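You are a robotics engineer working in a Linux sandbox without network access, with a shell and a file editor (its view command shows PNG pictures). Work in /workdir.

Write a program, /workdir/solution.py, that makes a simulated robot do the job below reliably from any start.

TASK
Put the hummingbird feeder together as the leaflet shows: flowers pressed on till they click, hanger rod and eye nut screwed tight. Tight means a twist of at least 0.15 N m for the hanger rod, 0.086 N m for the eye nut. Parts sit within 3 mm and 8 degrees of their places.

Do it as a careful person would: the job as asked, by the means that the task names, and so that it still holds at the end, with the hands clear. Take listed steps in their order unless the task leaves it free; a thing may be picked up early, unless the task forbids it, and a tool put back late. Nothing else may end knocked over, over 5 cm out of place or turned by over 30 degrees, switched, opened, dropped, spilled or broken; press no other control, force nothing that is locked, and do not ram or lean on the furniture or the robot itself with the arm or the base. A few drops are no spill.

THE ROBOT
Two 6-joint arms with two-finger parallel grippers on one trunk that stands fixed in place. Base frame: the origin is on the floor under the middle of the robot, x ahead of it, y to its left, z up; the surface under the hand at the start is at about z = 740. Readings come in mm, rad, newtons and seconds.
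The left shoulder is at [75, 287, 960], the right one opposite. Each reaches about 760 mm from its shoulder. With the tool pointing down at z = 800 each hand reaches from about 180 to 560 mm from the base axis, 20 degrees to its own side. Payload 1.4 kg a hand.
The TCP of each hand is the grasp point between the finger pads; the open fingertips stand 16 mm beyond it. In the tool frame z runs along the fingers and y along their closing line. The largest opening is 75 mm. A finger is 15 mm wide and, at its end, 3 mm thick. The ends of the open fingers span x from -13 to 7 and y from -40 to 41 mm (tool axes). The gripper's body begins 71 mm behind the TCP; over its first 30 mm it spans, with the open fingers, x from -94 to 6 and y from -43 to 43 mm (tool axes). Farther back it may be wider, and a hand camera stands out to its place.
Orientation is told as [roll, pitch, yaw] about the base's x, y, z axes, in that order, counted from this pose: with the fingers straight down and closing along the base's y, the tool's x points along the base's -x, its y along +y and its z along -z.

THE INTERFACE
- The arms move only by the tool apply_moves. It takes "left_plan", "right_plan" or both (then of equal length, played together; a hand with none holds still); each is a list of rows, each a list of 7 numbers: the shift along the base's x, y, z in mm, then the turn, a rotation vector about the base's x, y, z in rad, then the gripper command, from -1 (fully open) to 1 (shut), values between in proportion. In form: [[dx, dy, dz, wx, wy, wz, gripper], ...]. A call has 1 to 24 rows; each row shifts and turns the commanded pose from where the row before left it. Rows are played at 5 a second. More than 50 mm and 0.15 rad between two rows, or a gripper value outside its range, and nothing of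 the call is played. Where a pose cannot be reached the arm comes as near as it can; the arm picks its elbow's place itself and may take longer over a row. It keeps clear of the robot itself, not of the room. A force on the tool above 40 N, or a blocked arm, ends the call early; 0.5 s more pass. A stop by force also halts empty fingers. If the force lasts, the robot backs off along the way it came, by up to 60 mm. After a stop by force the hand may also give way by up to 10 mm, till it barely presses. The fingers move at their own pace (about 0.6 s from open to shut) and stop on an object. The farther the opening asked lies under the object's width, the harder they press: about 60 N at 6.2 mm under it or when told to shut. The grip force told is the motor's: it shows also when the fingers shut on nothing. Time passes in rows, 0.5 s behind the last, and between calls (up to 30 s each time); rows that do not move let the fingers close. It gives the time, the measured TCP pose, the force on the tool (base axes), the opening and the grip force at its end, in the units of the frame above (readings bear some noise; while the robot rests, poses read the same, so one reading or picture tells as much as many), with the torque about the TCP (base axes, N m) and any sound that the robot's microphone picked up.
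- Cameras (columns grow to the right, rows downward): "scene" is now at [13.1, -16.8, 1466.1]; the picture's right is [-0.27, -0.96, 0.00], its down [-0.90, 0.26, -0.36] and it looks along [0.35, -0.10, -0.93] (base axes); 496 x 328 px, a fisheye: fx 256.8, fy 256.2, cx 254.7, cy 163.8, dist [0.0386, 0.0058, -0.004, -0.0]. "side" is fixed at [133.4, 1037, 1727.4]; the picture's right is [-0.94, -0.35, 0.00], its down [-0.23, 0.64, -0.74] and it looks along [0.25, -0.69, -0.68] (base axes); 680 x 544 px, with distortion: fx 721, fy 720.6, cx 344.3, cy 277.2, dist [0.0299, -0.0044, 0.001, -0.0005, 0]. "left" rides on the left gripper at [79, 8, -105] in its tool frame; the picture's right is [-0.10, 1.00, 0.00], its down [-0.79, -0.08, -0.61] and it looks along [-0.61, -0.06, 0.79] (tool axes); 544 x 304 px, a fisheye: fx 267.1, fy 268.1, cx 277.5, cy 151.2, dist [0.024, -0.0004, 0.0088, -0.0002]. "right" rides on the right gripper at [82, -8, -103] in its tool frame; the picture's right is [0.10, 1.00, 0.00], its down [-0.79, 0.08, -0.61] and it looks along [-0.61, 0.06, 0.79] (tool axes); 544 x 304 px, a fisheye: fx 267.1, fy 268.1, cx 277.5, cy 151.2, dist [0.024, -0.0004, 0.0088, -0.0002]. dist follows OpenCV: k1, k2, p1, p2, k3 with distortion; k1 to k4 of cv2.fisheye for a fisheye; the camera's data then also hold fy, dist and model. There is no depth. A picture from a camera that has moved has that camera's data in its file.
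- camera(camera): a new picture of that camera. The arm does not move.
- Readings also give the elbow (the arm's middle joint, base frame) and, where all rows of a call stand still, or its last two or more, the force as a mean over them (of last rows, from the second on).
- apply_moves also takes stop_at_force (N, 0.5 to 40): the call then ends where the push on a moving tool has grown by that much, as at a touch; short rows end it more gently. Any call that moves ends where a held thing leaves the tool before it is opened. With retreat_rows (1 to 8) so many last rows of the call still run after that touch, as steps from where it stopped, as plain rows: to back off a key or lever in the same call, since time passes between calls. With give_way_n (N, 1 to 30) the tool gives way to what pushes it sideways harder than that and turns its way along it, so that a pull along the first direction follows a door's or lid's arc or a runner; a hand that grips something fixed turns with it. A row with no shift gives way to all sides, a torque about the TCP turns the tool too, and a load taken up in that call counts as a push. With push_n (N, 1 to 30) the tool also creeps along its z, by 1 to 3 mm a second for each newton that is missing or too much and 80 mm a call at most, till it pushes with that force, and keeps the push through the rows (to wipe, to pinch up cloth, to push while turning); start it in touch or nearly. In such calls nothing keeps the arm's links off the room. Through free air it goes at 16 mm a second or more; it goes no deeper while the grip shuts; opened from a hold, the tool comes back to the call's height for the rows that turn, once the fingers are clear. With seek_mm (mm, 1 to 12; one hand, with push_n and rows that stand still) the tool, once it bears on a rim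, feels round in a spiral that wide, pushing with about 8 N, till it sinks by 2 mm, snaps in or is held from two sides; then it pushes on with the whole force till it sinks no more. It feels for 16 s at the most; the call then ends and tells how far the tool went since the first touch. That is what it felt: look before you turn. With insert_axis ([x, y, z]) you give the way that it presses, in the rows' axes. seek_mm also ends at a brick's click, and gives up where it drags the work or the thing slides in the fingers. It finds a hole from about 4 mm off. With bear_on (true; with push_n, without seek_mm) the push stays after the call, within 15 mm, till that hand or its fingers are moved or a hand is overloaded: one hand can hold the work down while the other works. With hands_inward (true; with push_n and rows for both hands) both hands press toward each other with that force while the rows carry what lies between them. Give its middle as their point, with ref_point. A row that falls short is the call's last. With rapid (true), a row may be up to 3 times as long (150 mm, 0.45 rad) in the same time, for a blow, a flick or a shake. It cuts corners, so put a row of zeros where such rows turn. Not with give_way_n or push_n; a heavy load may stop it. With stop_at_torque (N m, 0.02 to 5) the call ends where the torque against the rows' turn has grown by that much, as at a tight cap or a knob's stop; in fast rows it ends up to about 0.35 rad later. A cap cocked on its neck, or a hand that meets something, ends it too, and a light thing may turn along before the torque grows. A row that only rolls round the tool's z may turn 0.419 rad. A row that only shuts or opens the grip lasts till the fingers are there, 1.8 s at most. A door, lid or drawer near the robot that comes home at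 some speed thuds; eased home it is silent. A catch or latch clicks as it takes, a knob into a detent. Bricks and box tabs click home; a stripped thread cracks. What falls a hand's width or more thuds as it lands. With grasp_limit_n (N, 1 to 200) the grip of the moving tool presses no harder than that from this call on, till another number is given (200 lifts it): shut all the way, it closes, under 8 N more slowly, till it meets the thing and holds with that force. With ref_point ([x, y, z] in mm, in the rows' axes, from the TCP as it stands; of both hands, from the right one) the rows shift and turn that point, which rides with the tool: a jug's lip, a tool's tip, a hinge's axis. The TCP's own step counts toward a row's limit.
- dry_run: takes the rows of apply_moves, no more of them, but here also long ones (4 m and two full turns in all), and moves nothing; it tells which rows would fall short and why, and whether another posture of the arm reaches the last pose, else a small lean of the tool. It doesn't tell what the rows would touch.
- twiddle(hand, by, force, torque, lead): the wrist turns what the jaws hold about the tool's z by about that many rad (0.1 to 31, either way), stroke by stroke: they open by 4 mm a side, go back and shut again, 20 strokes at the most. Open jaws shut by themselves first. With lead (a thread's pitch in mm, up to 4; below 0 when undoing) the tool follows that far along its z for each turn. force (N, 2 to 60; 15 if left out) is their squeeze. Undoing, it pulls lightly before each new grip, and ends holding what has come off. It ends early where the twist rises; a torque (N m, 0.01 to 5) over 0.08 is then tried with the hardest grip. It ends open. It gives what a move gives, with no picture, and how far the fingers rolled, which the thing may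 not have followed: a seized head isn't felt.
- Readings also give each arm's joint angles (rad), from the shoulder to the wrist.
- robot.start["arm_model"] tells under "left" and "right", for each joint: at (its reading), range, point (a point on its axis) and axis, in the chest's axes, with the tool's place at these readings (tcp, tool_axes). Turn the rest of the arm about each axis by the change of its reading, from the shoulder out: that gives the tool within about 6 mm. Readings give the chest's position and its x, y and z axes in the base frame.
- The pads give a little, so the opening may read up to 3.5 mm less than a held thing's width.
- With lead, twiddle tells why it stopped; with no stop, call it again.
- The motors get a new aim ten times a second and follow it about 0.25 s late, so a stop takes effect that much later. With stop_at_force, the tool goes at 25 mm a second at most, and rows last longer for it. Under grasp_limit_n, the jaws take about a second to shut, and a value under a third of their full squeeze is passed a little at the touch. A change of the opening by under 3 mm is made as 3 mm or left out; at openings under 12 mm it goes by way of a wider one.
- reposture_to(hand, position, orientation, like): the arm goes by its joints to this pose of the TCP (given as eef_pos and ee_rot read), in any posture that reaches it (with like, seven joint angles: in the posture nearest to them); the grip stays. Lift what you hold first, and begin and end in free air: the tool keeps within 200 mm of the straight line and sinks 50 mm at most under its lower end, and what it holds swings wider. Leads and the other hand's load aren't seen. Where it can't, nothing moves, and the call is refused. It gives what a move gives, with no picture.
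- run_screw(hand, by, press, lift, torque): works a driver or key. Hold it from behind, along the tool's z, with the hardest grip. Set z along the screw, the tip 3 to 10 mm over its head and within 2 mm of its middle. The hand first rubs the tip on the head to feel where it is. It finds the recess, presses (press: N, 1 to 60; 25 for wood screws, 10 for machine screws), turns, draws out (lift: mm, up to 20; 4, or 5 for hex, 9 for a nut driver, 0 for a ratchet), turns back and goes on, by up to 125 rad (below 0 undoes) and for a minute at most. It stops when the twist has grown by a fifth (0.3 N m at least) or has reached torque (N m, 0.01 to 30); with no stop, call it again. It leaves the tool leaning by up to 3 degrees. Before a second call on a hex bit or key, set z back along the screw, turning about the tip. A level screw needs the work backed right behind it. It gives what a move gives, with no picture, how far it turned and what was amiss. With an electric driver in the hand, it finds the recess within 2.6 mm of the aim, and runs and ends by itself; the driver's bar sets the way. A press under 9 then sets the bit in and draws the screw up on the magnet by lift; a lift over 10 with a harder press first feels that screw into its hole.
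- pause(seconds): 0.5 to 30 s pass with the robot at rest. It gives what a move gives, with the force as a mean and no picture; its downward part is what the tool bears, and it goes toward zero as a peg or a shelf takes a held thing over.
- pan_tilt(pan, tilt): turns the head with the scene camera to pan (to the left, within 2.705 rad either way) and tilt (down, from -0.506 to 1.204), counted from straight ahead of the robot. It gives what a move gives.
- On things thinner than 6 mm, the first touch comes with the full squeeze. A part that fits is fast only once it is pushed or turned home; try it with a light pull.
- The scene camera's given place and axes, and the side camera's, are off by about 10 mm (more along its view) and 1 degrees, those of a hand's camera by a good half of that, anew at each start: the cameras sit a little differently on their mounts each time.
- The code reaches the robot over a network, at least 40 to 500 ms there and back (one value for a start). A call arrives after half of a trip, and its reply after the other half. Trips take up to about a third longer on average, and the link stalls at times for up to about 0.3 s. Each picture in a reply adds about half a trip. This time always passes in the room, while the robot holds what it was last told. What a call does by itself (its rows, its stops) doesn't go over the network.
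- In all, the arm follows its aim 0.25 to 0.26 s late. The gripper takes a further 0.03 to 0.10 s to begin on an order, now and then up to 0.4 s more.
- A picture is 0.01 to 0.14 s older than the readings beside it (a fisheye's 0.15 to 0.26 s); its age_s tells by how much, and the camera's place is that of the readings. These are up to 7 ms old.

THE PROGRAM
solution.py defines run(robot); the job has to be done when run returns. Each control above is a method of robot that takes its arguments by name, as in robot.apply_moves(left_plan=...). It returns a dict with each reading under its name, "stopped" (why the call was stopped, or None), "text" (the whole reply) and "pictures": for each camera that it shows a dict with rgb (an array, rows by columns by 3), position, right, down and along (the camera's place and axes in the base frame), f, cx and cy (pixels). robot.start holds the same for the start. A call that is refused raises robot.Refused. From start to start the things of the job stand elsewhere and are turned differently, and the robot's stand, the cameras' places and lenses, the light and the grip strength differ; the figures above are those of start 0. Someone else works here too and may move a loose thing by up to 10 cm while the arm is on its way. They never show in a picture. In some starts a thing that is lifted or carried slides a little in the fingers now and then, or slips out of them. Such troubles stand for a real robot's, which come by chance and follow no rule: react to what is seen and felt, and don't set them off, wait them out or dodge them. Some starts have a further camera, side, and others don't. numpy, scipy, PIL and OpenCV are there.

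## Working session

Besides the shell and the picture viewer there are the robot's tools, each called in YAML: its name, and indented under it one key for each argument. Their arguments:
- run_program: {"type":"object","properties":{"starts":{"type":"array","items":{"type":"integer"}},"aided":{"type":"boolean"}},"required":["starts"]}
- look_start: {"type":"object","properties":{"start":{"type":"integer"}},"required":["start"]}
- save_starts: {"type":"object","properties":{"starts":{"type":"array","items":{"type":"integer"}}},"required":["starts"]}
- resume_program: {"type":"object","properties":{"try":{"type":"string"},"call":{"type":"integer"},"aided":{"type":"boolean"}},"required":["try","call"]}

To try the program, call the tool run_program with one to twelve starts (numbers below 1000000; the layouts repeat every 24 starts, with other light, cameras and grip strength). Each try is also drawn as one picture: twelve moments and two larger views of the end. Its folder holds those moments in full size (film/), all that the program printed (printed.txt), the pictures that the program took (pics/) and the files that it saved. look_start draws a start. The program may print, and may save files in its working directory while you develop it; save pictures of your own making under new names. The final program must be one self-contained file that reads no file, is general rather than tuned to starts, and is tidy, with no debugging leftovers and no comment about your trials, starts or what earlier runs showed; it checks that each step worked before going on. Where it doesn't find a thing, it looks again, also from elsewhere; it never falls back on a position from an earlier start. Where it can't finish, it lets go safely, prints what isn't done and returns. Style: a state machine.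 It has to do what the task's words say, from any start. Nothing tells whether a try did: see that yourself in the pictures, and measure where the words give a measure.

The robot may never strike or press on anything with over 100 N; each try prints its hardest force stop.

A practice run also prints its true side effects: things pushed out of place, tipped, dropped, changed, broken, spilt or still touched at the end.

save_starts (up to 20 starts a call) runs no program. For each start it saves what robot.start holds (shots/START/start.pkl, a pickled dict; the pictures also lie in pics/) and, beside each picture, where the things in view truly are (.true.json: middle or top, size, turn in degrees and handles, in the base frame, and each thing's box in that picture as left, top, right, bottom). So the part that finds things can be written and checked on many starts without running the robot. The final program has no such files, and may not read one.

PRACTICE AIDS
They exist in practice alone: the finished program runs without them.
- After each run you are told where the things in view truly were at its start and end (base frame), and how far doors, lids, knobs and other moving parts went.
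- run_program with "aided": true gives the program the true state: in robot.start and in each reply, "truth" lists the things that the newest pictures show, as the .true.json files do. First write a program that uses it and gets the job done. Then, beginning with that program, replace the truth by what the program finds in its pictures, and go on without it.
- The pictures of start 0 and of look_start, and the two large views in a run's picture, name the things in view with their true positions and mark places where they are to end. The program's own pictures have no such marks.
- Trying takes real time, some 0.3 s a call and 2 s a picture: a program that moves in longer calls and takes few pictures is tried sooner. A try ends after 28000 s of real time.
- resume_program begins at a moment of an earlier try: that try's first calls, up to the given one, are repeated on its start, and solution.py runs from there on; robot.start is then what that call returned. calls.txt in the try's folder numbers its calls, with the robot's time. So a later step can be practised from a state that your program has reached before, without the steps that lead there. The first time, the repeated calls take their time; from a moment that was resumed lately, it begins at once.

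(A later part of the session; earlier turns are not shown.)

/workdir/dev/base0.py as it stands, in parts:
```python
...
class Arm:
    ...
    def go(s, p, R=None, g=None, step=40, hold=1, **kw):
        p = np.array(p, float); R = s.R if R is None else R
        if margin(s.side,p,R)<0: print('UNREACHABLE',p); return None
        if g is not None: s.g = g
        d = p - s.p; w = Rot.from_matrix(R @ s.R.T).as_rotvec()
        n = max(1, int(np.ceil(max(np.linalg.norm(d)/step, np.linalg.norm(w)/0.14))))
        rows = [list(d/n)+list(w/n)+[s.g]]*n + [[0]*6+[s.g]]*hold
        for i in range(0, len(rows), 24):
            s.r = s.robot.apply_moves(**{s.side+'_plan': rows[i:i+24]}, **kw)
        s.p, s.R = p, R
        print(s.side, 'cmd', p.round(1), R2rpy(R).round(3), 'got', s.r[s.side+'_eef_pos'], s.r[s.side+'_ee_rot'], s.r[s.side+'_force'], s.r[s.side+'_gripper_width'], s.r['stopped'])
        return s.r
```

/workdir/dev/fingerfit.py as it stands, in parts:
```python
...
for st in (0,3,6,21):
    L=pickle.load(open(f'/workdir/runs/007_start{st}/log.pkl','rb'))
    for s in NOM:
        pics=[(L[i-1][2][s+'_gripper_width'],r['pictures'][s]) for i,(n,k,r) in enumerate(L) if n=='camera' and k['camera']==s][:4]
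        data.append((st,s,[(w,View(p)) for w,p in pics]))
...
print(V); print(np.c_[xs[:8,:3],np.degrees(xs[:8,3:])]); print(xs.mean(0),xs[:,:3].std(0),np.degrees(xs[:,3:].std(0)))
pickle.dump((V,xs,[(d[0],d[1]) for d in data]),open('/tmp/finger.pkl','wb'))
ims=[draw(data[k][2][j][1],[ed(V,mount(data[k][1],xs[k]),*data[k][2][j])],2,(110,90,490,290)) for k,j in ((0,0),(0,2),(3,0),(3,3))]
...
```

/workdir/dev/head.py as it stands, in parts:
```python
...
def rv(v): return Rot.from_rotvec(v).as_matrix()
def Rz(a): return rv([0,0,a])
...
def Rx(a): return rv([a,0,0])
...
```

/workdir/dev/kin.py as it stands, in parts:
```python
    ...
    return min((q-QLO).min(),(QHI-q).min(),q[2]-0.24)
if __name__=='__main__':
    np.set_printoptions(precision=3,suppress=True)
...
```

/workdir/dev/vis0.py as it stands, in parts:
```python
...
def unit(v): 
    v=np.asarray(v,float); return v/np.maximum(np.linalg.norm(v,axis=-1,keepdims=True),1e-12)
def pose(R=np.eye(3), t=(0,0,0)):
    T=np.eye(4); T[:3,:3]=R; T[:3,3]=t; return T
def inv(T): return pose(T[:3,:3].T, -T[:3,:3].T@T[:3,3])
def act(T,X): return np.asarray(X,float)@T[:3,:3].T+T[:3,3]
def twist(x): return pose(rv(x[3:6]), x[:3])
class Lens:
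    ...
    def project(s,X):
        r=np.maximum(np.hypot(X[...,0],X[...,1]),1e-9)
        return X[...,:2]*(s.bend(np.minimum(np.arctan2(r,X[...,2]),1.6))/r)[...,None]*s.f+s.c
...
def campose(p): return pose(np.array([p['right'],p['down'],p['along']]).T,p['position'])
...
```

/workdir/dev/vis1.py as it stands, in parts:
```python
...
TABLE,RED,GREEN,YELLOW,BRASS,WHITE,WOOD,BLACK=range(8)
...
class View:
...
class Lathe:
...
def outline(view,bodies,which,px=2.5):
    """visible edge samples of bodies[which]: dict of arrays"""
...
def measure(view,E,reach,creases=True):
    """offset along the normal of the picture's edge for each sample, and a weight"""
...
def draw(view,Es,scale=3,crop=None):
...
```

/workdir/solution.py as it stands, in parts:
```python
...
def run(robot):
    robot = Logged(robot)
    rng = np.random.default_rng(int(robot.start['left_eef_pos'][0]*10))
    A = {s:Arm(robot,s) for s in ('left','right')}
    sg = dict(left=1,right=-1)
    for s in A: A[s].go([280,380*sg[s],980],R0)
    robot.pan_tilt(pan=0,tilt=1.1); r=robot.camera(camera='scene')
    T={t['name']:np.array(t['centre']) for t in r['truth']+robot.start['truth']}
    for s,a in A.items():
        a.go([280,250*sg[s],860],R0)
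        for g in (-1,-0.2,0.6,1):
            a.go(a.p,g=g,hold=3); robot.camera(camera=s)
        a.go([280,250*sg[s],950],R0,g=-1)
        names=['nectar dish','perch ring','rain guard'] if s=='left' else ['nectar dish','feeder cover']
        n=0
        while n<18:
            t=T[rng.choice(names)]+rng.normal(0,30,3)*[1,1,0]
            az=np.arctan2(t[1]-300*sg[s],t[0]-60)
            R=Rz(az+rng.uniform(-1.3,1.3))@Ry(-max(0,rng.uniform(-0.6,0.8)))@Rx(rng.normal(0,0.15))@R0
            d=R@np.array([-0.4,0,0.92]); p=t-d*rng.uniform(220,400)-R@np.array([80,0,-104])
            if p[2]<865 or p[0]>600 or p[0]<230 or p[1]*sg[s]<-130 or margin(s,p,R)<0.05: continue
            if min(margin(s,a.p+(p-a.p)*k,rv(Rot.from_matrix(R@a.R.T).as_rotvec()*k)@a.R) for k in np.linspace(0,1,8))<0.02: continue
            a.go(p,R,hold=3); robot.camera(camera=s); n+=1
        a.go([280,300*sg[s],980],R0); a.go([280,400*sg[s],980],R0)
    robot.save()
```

View /tmp/m.png

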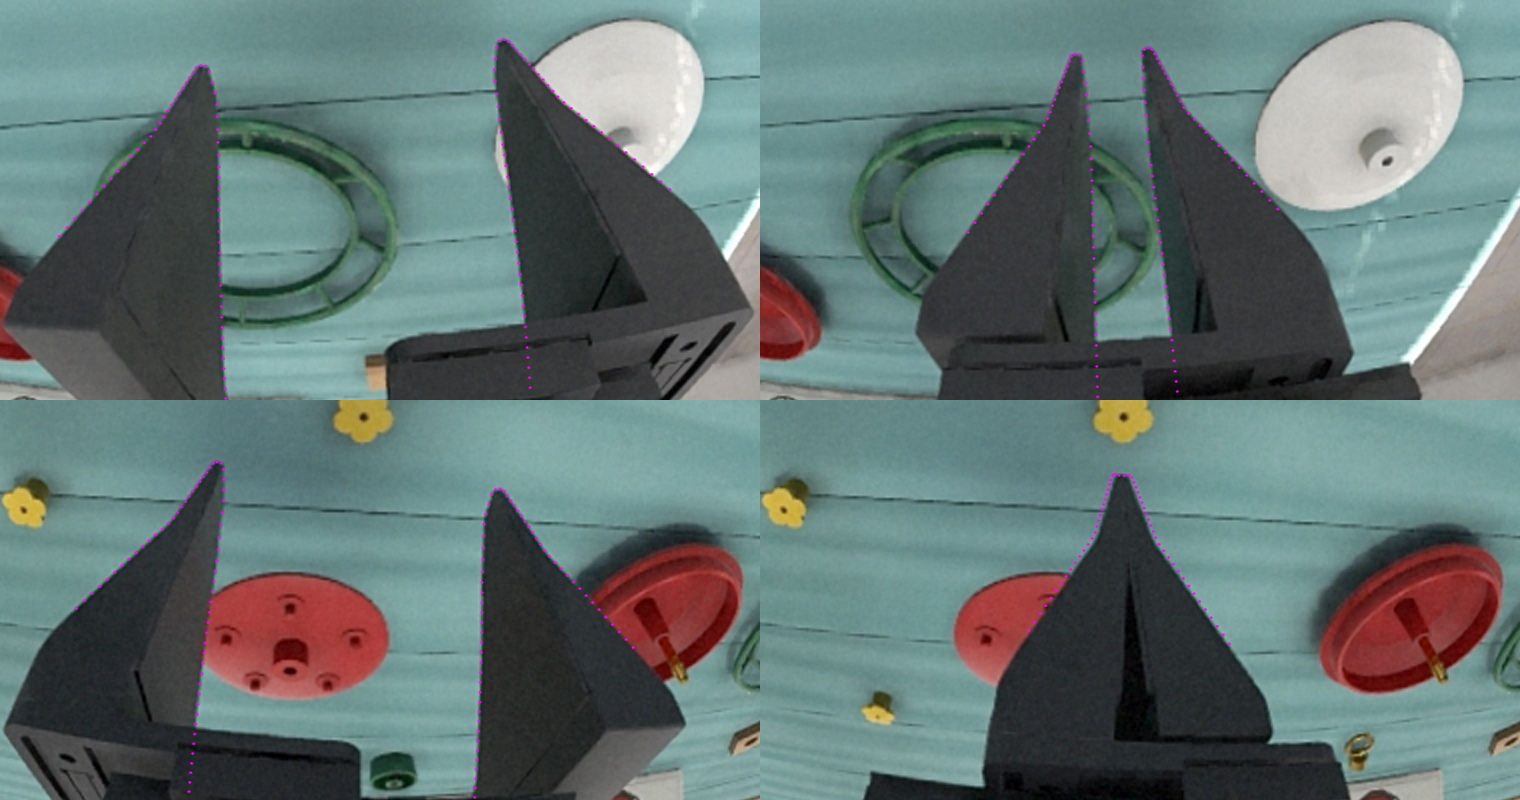

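```bash
cd /workdir; cat >> dev/vis1.py <<'E'
def nominal_mount(s):
    g=1 if s=='left' else -1; z=unit([-0.609,-0.0594*g,0.791]); y=unit(np.cross(z,[-0.097*g,0.995,0]))
    return pose(np.array([np.cross(y,z),y,z]).T,[79,7.6*g,-104.5])
FINGER=np.array([[-61.23,3.03,-46.73],[-15.27,-0.04,3.57],[-3.85,0.1,16.57],[6.31,0.18,16.7],[7.34,2.45,15.97],[7.55,7.19,-11.59],[8.4,19.29,-42.97]])
def hide_fingers(view,mount,width):
    V=np.vstack([FINGER,[[9,26,-52],[12,33,-72],[-90,33,-72],[-90,3,-72]]]); V=np.vstack([np.linspace(a,b,6) for a,b in zip(V,np.roll(V,-1,0))])
    polys=[(V+[0,width/2,0])*[1,g,1] for g in(-1,1)]
    polys.append(np.vstack([np.linspace([10,-75,-62],[10,75,-62],12),np.linspace([10,75,-110],[10,-75,-110],12)]))
    for P in polys: cv2.fillPoly(view.blind,[view.lens.project(act(inv(mount),P)).round().astype(np.int32)],1)
    view.blind=cv2.dilate(view.blind,np.ones((7,7),np.uint8))
E
cat > dev/shapes_par.py <<'E'
from vis1 import *
PAR=dict(
 dish=dict(foot=47,zb=24,rb=66,zf0=24.5,zf1=27.5,rw=66,zr=38,ri=63,zi=26,ri2=45,zfl=3,rp0=8,rp1=6.5,zp=38,rs=4),
 ring=dict(ri=67,ro=73,h=7,Ri=88,Z0=12,ch=2.2,sz0=4,sz1=15,sr=2),
 cover=dict(t=2,zh=8,rh=12,hole=4.5,R=44,rpad=8.5,zpad=7.5,rpeg=3,zpeg=14.5),
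 guard=dict(t=2,rm=45,zm=13,zh=20,rh=12,hole=3.5),
 moat=dict(r0=21,ri=21,rh=8,zh=23,hole=3.5,zfl=3),
 flower=dict(rb=8,zb=12,rf=11,R=8,rp=6,zp=17,hole=2.2),
 rod=dict(zb=19,zc=24,r1=4,z1=46,z2=48,rc=10,r2=3),
 nut=dict(h=18,R=15,r=2.5,hole=4),
 block=dict())
def along(a,b):
    z=unit(np.subtract(b,a)); x=unit(np.cross([0,1.,0.001],z)); return pose(np.array([x,np.cross(z,x),z]).T,a)
def build(name,P):
    class p: pass
    p.__dict__; [setattr(p,k,v) for k,v in P.items()]
    if name=='dish': return [Lathe([(0,0),(p.foot,0),(p.rb,p.zb),(73,p.zf0),(73,p.zf1),(p.rw,p.zf1),(p.rw,p.zr),(p.ri,p.zr),(p.ri,p.zi),(p.ri2,p.zfl),(p.rp0,p.zfl),(p.rp1,p.zp),(0,p.zp)],RED),
        Lathe([(0,p.zp),(p.rs,p.zp),(p.rs,72),(p.rs-1,73),(0,73)],BRASS)]
    if name=='ring':
        c=p.ch
        o=[Lathe([(p.ri,0),(p.ro,0),(p.ro,p.h),(p.ri,p.h),(p.ri,0)],GREEN),
           Lathe([(p.Ri+c,p.Z0),(96-c,p.Z0),(96,p.Z0+c),(96,20-c),(96-c,20),(p.Ri+c,20),(p.Ri,20-c),(p.Ri,p.Z0+c),(p.Ri+c,p.Z0)],GREEN)]
        a,b=[71,0,p.sz0],[91,0,p.sz1]; n=np.linalg.norm(np.subtract(a,b))
        return o+[Lathe([(p.sr,0),(p.sr,n)],GREEN,pose(Rz(k*np.pi/5))@along(a,b)) for k in range(10)]
    if name=='cover':
        return [Lathe([(0,0),(66,0),(66,p.t),(p.rh,p.zh),(p.rh,24),(p.hole,24),(p.hole,1)],RED)]+[
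          Lathe([(p.rpad,2),(p.rpad,p.zpad),(p.rpeg,p.zpad),(p.rpeg,p.zpeg-1),(p.rpeg-0.8,p.zpeg),(0,p.zpeg)],RED,pose(t=Rz(k*2*np.pi/5)@[p.R,0,0])) for k in range(5)]
    if name=='guard': return [Lathe([(0,15),(68,0),(70,0),(70,p.t),(p.rm,p.zm),(p.rh,p.zh),(p.rh,34),(p.hole,34),(p.hole,18)],WHITE)]
    if name=='moat': return [Lathe([(0,0),(p.r0,0),(23,23),(p.ri,23),(p.r0-2,p.zfl),(p.rh,p.zfl),(p.rh,p.zh),(p.hole,p.zh),(p.hole,1)],GREEN)]
    if name=='flower': return [Lathe([(0,0),(p.rb,0),(p.rb,p.zb),(p.rf,p.zp),(3.5,p.zp+.1),(3.5,19.1),(p.hole,19.1),(p.hole,10)],YELLOW)]+[
          Lathe([(0,p.zp),(p.rp,p.zp),(p.rp,19),(0,19)],YELLOW,pose(t=Rz(k*2*np.pi/5)@[p.R,0,0])) for k in range(5)]
    if name=='rod': return [Lathe([(0,0),(13,0),(13,p.zb),(p.r1,p.zc),(p.r1,p.z1),(p.rc,p.z1),(p.rc,p.z2),(p.r2,p.z2),(p.r2,104.2),(p.r2-.8,105),(0,105)],BRASS)]
    if name=='nut':
        a=np.arange(13)*np.pi/6
        return [Lathe([(p.hole,3),(p.hole,0),(10,0),(10,p.h),(0,p.h)],BRASS),Lathe(np.c_[p.R+p.r*np.cos(a),p.r*np.sin(a)],BRASS,pose(Rx(np.pi/2),[0,0,32.5]))]
NAME={'nectar dish':'dish','perch ring':'ring','feeder cover':'cover','rain guard':'guard','ant moat':'moat','feeding flower':'flower','hanger rod':'rod','eye nut':'nut'}
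E
cat > dev/camfit.py <<'E'
import pickle,sys,json,glob
from shapes_par import *
np.set_printoptions(precision=2,suppress=True,linewidth=150)
_,XS,KEYS=pickle.load(open('/tmp/finger.pkl','rb'))
def mount_of(st,s):
    x=XS[KEYS.index((st,s))]; N=nominal_mount(s); return pose(rv(x[3:])@N[:3,:3],N[:3,3]+x[:3])
def truth(st):
    th={}
    for f in glob.glob(f'/workdir/shots/{st}/pics/*.true.json'):
        for t in json.load(open(f))['things']:
            if t['name'] in NAME: th[(t['name'],tuple(t['centre']))]=t
    out=[]
    for k,t in sorted(th.items()):
        n=NAME[t['name']]; R=Rz(np.radians(t['yaw']))
        if n=='nut':
            R=Rz(np.radians(t['yaw']))@Rx(np.radians(103)); out.append((n,pose(R,t['centre']-R@[0,0,25])))
        else: out.append((n,pose(R,[*t['centre'][:2],t['foot_top_z'][0]])))
    return out
def load_json_pic(f):
    p=json.load(open(f[:-3]+'json')); p['rgb']=cv2.imread(f)[:,:,::-1].copy(); return p
def coarse(v,C,world,shapes):
    B=[(shapes[n],inv(C)@T) for n,T in world]; E=outline(v,B,range(len(B)),5); m=(E['b']<0)
    if m.sum()<20: return C
    X=np.einsum('nij,nj->ni',np.array([B[b][1] for b in E['body']]),np.c_[E['X'],np.ones(len(m))])[m,:3]; n=E['n'][m]; a=E['a'][m]
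    P=np.stack([cv2.GaussianBlur(v.P[k]*(v.blind==0),(0,0),1.5) for k in range(8)])
    def look(uv): return P[a,np.clip(uv[...,1].round().astype(int),0,v.h-1),np.clip(uv[...,0].round().astype(int),0,v.w-1)]
    g=np.arange(-0.14,0.141,0.01); W=np.array([(x,y,z) for x in g for y in g for z in g[2:-2:2]])
    uv=v.lens.project(np.einsum('kij,nj->kni',Rot.from_rotvec(W).as_matrix(),X)); sc=(look(uv-3*n)-look(uv+3*n)).mean(1)
    return C@pose(rv(-W[sc.argmax()]))
def refine(v,C,world,shapes,reaches=(8,6,4,3,2)):
    for reach in reaches:
        B=[(shapes[n],inv(C)@T) for n,T in world]; E=outline(v,B,range(len(B))); o,w=measure(v,E,reach,reach<3); E['w']=w
        if (w>0).sum()<20: return C,E,9
        X=np.einsum('nij,nj->ni',np.array([b[1] for b in B])[E['body']],np.c_[E['X'],np.ones(len(w))])[:,:3]
        J=np.array([((v.lens.project(act(twist(np.eye(6)[k]*1e-4),X))-E['uv'])*E['n']).sum(1)/1e-4 for k in range(6)]).T
        x=np.zeros(6)
        for _ in range(4):
            W=w/(1+((J@x-o)/(0.25*reach))**2); x=np.linalg.solve((J.T*W)@J+np.diag([.01]*3+[1000]*3),J.T@(W*o))
        C=C@inv(twist(x))
    return C,E,np.median(abs(o-J@x)[w>0])
if __name__=='__main__':
    shapes={n:build(n,PAR[n]) for n in NAME.values()}; world=truth(0); ims=[]; out=[]
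    for f in sorted(glob.glob('/workdir/runs/005_start0/pics/*.png'))[4:]:
        s=f[:-4].split('_')[-1]; p=load_json_pic(f); v=View(p); M=mount_of(0,s); hide_fingers(v,M,75)
        C0=campose(p)@inv(nominal_mount(s))@M; C=coarse(v,C0,world,shapes); C,E,r=refine(v,C,world,shapes)
        D=C@inv(M)@inv(C0@inv(M)); print(f[-12:],(C@inv(M))[:3,3]-(C0@inv(M))[:3,3],np.degrees(Rot.from_matrix(D[:3,:3]).as_rotvec()),round(r,2))
        ims.append(draw(v,[E],2,(150,0,410,150))[::-1,::-1]); out.append((f,s,C))
    pickle.dump(out,open('/tmp/close.pkl','wb'))
    cv2.imwrite('/tmp/m.png',np.vstack([np.hstack(ims[i:i+3]) for i in range(0,15,3)]))
E
cd dev; cp /tmp/finger.pkl .; time python3 camfit.py
```

```text
003_left.png [ 0.58 -3.17 -2.37] [0.19 2.52 3.09] 0.36
007_left.png [-0.39 -3.07 -8.41] [-1.86  1.31  3.71] 0.41
012_left.png [-6.35 -7.1   2.75] [ 3.58 -0.07  5.24] 0.89
015_left.png [ 4.62  1.24 -7.36] [-2.73  4.62  0.76] 0.45
020_left.png [-3.57 -1.81 -7.25] [-0.58  3.72 -0.84] 0.21
023_left.png [-17.25  -2.56 -11.72] [-0.41 -6.11  0.21] 0.27
028_left.png [-0.44  4.01 -1.01] [1.49 1.55 3.02] 0.49
032_left.png [ 1.93  4.59 -7.07] [-0.7   2.04  3.31] 0.57
38_right.png [1.15 1.48 1.31] [3.76 2.16 1.11] 0.39
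42_right.png [ 1.14  2.09 -5.01] [2.52 2.52 1.83] 0.59
47_right.png [ 0.56 -0.81  2.27] [2.59 2.77 1.19] 0.68
50_right.png [ 0.92  0.23 -3.44] [1.33 3.31 1.75] 0.81
55_right.png [-0.26 -5.63  5.08] [0.2  2.74 1.08] 0.72
58_right.png [-1.2  -4.38 -2.87] [-0.85  2.33  1.73] 0.79
63_right.png [ 2.09 -9.9  -2.52] [-1.79  2.96  1.84] 0.65
real	0m11.866s
user	0m9.574s
sys	0m1.953s
```

View /tmp/m.png

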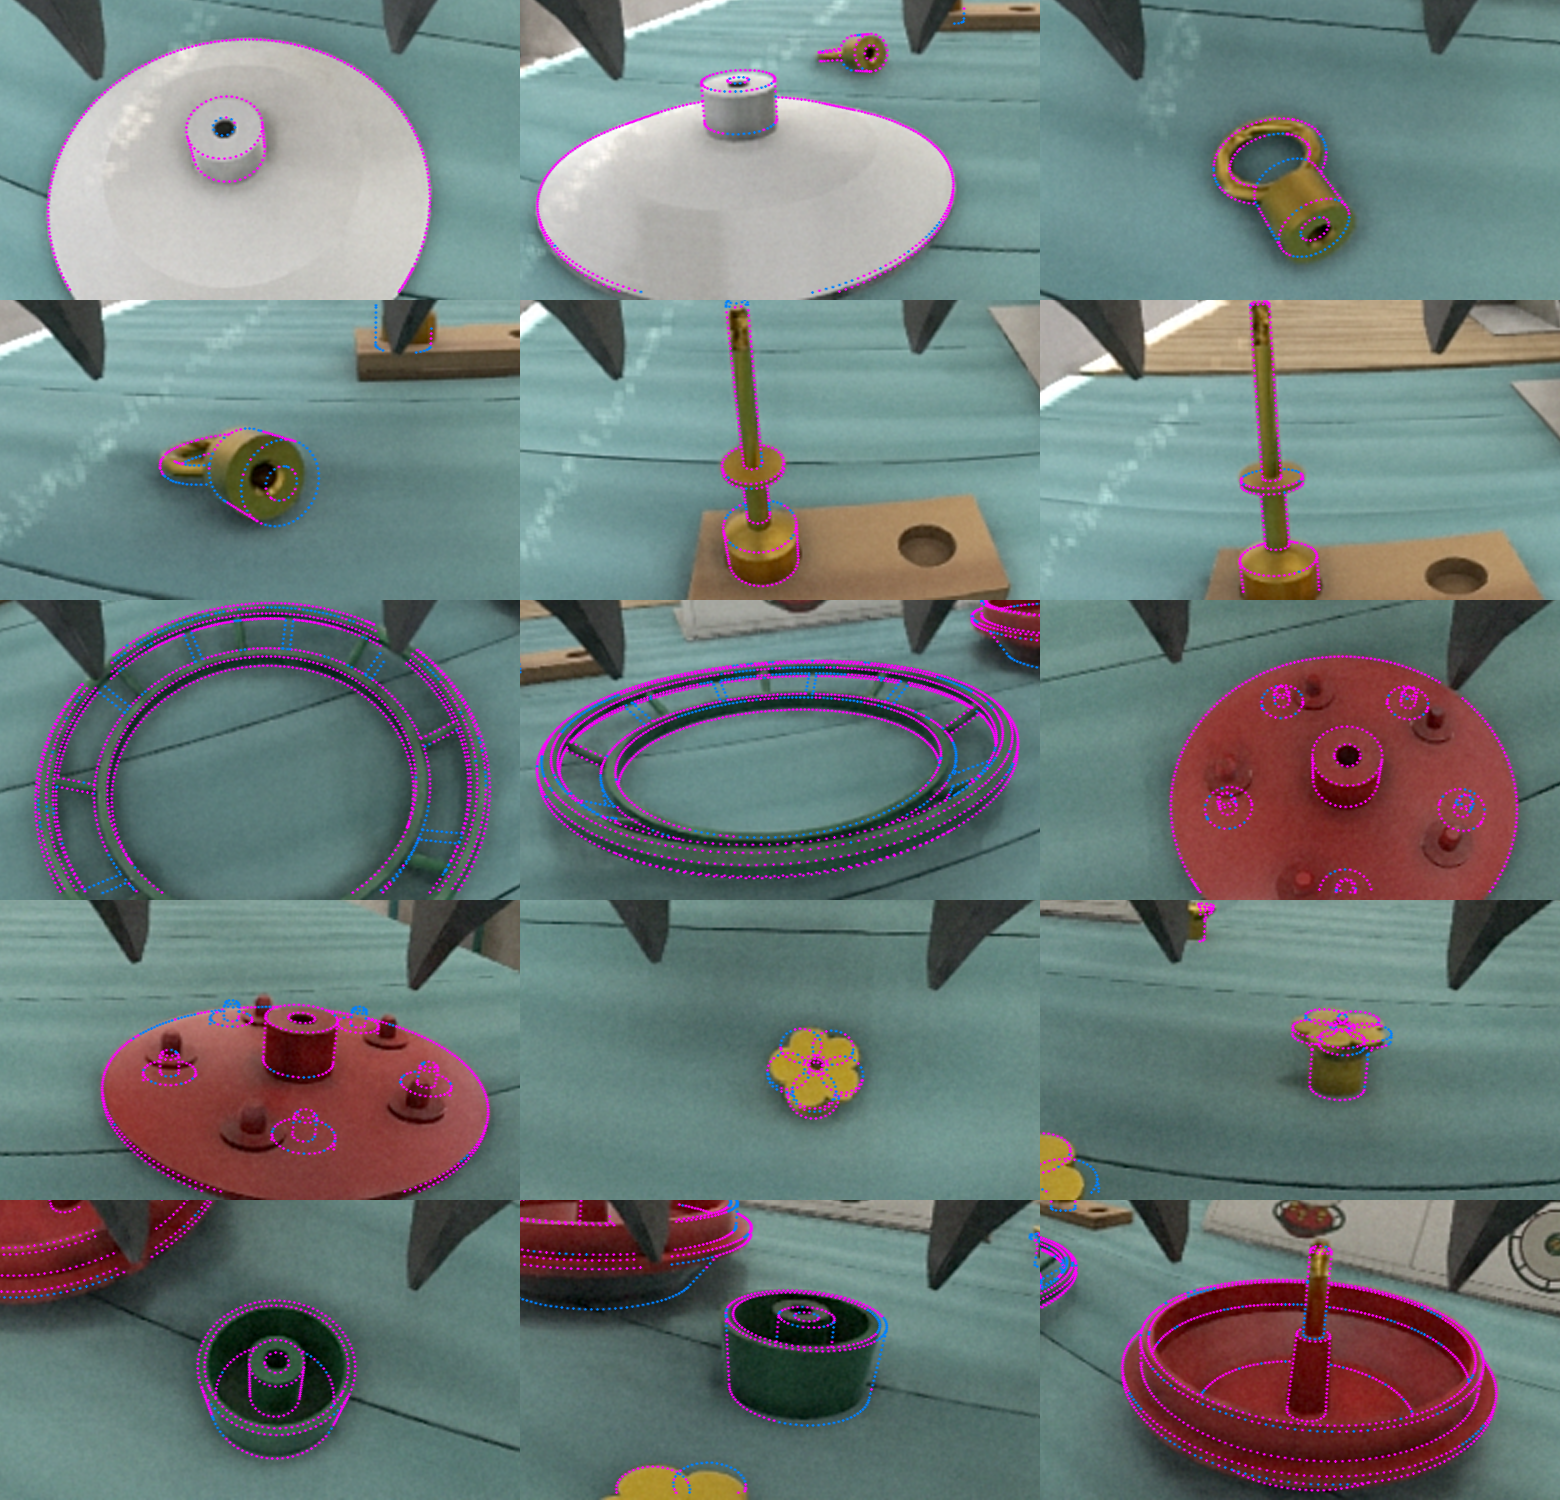

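```bash
cd /workdir/dev; python3 - <<'E'
import re
s=open('shapes_par.py').read()
s=s.replace("pose(Rz(k*np.pi/5))@along(a,b)) for k in range(10)","pose(Rz(k*np.pi/4+p.ph))@along(a,b)) for k in range(8)")
s=s.replace("sr=2)","sr=2,ph=0)").replace("zpeg=14.5)","zpeg=14.5,ph=-0.314)").replace("Rz(k*2*np.pi/5)@[p.R,0,0]","Rz(k*2*np.pi/5+p.ph)@[p.R,0,0]")
s=s.replace("zp=17,hole=2.2)","zp=17,hole=2.2,ph=0.3)").replace("rod=dict(zb=19,zc=24,r1=4,z1=46,z2=48","rod=dict(zb=16,zc=21,r1=4,z1=46,z2=48")
open('shapes_par.py','w').write(s)
E
cat > bundle.py <<'E'
from camfit import *
import copy, os
from scipy import sparse
shapes={n:build(n,PAR[n]) for n in NAME.values()}
W={st:truth(st) for st in (0,3,6,21)}
if os.path.exists('frames.pkl'): F=pickle.load(open('frames.pkl','rb'))
else:
    F=[]
    for f,s,C in pickle.load(open('/tmp/close.pkl','rb')):
        p=load_json_pic(f); F.append(dict(st=0,s=s,pic=p,C=campose(p)@inv(nominal_mount(s))@mount_of(0,s),w=75,close=1))
    for st in W:
        L=pickle.load(open(f'/workdir/runs/007_start{st}/log.pkl','rb'))
        for i,(n,k,r) in enumerate(L):
            if n=='camera' and k['camera']!='scene' and L[i-1][2][k['camera']+'_gripper_width']>70:
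                s=k['camera']; p=r['pictures'][s]; F.append(dict(st=st,s=s,pic=p,C=campose(p)@inv(nominal_mount(s))@mount_of(st,s),w=75,close=0,r=L[i-1][2],prev=L[i-2][2] if L[i-2][0]=='apply_moves' else L[i-3][2]))
    for f in F:
        v=View(f['pic']); hide_fingers(v,mount_of(f['st'],f['s']),75); f['C0']=f['C']
        C=coarse(v,f['C'],W[f['st']],shapes); f['C'],E,f['res']=refine(v,C,W[f['st']],shapes); f['n']=(E['w']>0).sum()
    pickle.dump(F,open('frames.pkl','wb'))
print(np.round([f['res'] for f in F],1))
F=[f for f in F if f['res']<0.9]
for f in F: f['v']=View(f['pic']); hide_fingers(f['v'],mount_of(f['st'],f['s']),75); del f['v'].F; f['v'].P=f['v'].P.astype(np.float16)
keys=[(n,k) for n in PAR for k in PAR[n]]; P0=copy.deepcopy(PAR)
def points(shape,ids):
    X=np.zeros((len(ids),3))
    for j,L in enumerate(shape):
        m=ids[:,0]==j; i=ids[m,1].astype(int); p=L.p[i]+L.d[i]*ids[m,2:3]; a=ids[m,3]
        X[m]=act(L.T,np.c_[p[:,0]*np.cos(a),p[:,0]*np.sin(a),p[:,1]])
    return X
sts=list(W); nb=12; W0=copy.deepcopy(W)
for reach in (4,3,3,2,2,1.5,1.5):
    shapes={n:build(n,PAR[n]) for n in NAME.values()}
    pert={(n,k):build(n,{**PAR[n],k:PAR[n][k]+1e-3}) for n,k in keys}
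    NP=len(keys)+len(sts)*nb*6+len(F)*6+len(sts)*2; rows=[]; O=[]; WT=[]
    for fi,f in enumerate(F):
        v=f['v']; P16=v.P; v.P=P16.astype(np.float32); world=W[f['st']]; Ci=inv(f['C']); B=[(shapes[n],Ci@T) for n,T in world]; E=outline(v,B,range(nb)); o,w=measure(v,E,reach); E['w']=w; f['E']=E; v.P=P16
        J=np.zeros((len(o),NP),np.float32)
        for b in np.unique(E['body']):
            m=E['body']==b; n=world[b][0]; T=B[b][1]; X=E['X'][m]
            d=lambda Y:((v.lens.project(Y)-E['uv'][m])*E['n'][m]).sum(1)
            for ki,k in enumerate(keys):
                if k[0]==n: J[m,ki]=d(act(T,points(pert[k],E['ids'][m])))/1e-3
            for k in range(6):
                e=twist(np.eye(6)[k]*1e-4)
                J[m,len(keys)+(sts.index(f['st'])*nb+b)*6+k]=d(act(T@e,X))/1e-4
                J[m,len(keys)+len(sts)*nb*6+fi*6+k]=d(act(e@T,X))/1e-4
        J[:,NP-len(sts)*2+sts.index(f['st'])*2+(f['s']=='left')]=(E['b']<0)
        rows.append(sparse.csr_matrix(J[w>0])); O.append(o[w>0]); WT.append(w[w>0]*(4 if f['close'] else 1))
    J=sparse.vstack(rows).tocsr().astype(float); o=np.concatenate(O); w=np.concatenate(WT)
    pr=np.zeros(NP); x0=np.zeros(NP); pr[:len(keys)]=0.5; x0[:len(keys)]=[P0[n][k]-PAR[n][k] for n,k in keys]
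    for si,st in enumerate(sts):
        for b in range(nb):
            i=len(keys)+(si*nb+b)*6; D=inv(W[st][b][1])@W0[st][b][1]; x0[i:i+6]=np.r_[D[:3,3],Rot.from_matrix(D[:3,:3]).as_rotvec()]
            pr[i:i+6]=[1,1,1,300,300,300] if W[st][b][0]=='nut' else [100,100,1e4,1e8,1e8,1e6] if W[st][b][0]!='rod' else [30,30,100,1e4,1e4,1e6]
    i=len(keys)+len(sts)*nb*6; pr[i:i+len(F)*6]=np.tile([.1,.1,.1,3e3,3e3,3e3],len(F)); pr[-len(sts)*2:]=1
    x=np.zeros(NP)
    for _ in range(4):
        ww=w/(1+((J@x-o)/(0.25*reach))**2); x=np.linalg.solve((J.T.multiply(ww)@J).toarray()+np.diag(pr),J.T@(ww*o)+pr*x0)
    print(reach,np.median(abs(J@x-o)),len(o),x[-8:])
    for ki,(n,k) in enumerate(keys): PAR[n][k]+=x[ki]
    for si,st in enumerate(sts):
        for b in range(nb): i=len(keys)+(si*nb+b)*6; W[st][b]=(W[st][b][0],W[st][b][1]@twist(x[i:i+6]))
    for fi,f in enumerate(F): i=len(keys)+len(sts)*nb*6+fi*6; f['C']=f['C']@inv(twist(x[i:i+6]))
for n in PAR: print(n,{k:round(float(v),2) for k,v in PAR[n].items()})
for st in sts: print([ (n,T[:3,3],np.degrees(np.arccos(T[2,2])),np.degrees(np.arccos(T[2,0]))) for n,T in W[st] if n=='nut'])
ims=[draw(f['v'],[f['E']],2,(150,0,410,150))[::-1,::-1] for f in F if f['close']]
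while len(ims)%3: ims.append(ims[0]*0)
cv2.imwrite('/tmp/m.png',np.vstack([np.hstack(ims[i:i+3]) for i in range(0,len(ims),3)]))
for f in F: del f['v'],f['E']
pickle.dump((F,W,PAR),open('bundle.pkl','wb'))
E
time python3 bundle.py
```

```text
[0.4 0.4 0.5 0.4 0.3 0.3 0.5 0.6 0.3 0.5 0.6 0.7 0.7 0.8 0.6 0.5 0.6 0.3 0.5 0.7 0.4 0.3 0.6 0.5 0.5 0.6 0.6 0.5 0.6 0.7 0.6 0.6 0.6 0.5 0.4 0.5 0.4
 0.3 0.6 0.5 0.5 0.6 0.5 0.8 0.5 0.5 0.4 0.5 0.6 0.6 0.6 0.3 0.4 0.5 0.5 0.6 0.5 0.6 0.5 0.7 0.2 0.4 0.6 0.5 0.3 0.5 0.4 0.7 0.5 0.5 0.2 0.4 0.6 0.5
 0.5 0.6 0.5 0.6 0.5 0.4 0.5 0.5 0.6 0.6 0.6 0.6 0.6 0.5 0.5 0.6 0.5 0.5 0.4 0.6 0.5 0.6 0.8 0.6 0.6 0.6 0.7 0.6 0.6 0.7 0.6 0.8 0.7 0.6 0.7 0.6 0.5
 0.5 0.5 0.5 0.4 0.4 0.5 0.6 0.6 0.6 0.5 0.5 0.5 0.5 0.6 0.6 0.5 0.5 0.5 0.4 0.6 0.3 0.5 0.6 0.6 0.6 0.5 0.6 0.5 0.5 0.5 0.2 0.6 0.6 0.7 0.4 0.6 0.6
 0.5 0.4 0.5 0.5 0.5 0.4 0.4 0.5 0.6 0.5 0.5 0.5 0.5 0.6 0.4 0.5 0.5 0.6 0.5]
4 0.4544259894279216 252923 [-0.06 -0.19 -0.13 -0.11 -0.22 -0.22 -0.12 -0.06]
3 0.39497763719268675 257306 [-0.05 -0.15 -0.12 -0.11 -0.22 -0.23 -0.1  -0.05]Traceback (most recent call last):
  File "/workdir/dev/bundle.py", line 36, in <module>
    v=f['v']; P16=v.P; v.P=P16.astype(np.float32); world=W[f['st']]; Ci=inv(f['C']); B=[(shapes[n],Ci@T) for n,T in world]; E=outline(v,B,range(nb)); o,w=measure(v,E,reach); E['w']=w; f['E']=E; v.P=P16
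                                                                                                                              ~~~~~~~^^^^^^^^^^^^^^^
  File "/workdir/dev/vis1.py", line 70, in outline
    M=T@L.T; c=inv(M)[:3,3]; X,t,n,ids=L.edges(c,px*np.linalg.norm(c-L.mid)/view.lens.f[0])
                                       ~~~~~~~^^^^^^^^^^^^^^^^^^^^^^^^^^^^^^^^^^^^^^^^^^^^^
  File "/workdir/dev/vis1.py", line 54, in edges
    E=np.vstack(rows); i=E[:,0].astype(int); cs,sn=np.cos(E[:,5]),np.sin(E[:,5])
    return _nx.concatenate(arrs, 0, dtype=dtype, casting=casting)
           ~~~~~~~~~~~~~~~^^^^^^^^^^^^^^^^^^^^^^^^^^^^^^^^^^^^^^^
ValueError: need at least one array to concatenate

real	3m8.643s
user	2m39.109s
sys	0m21.081s
```

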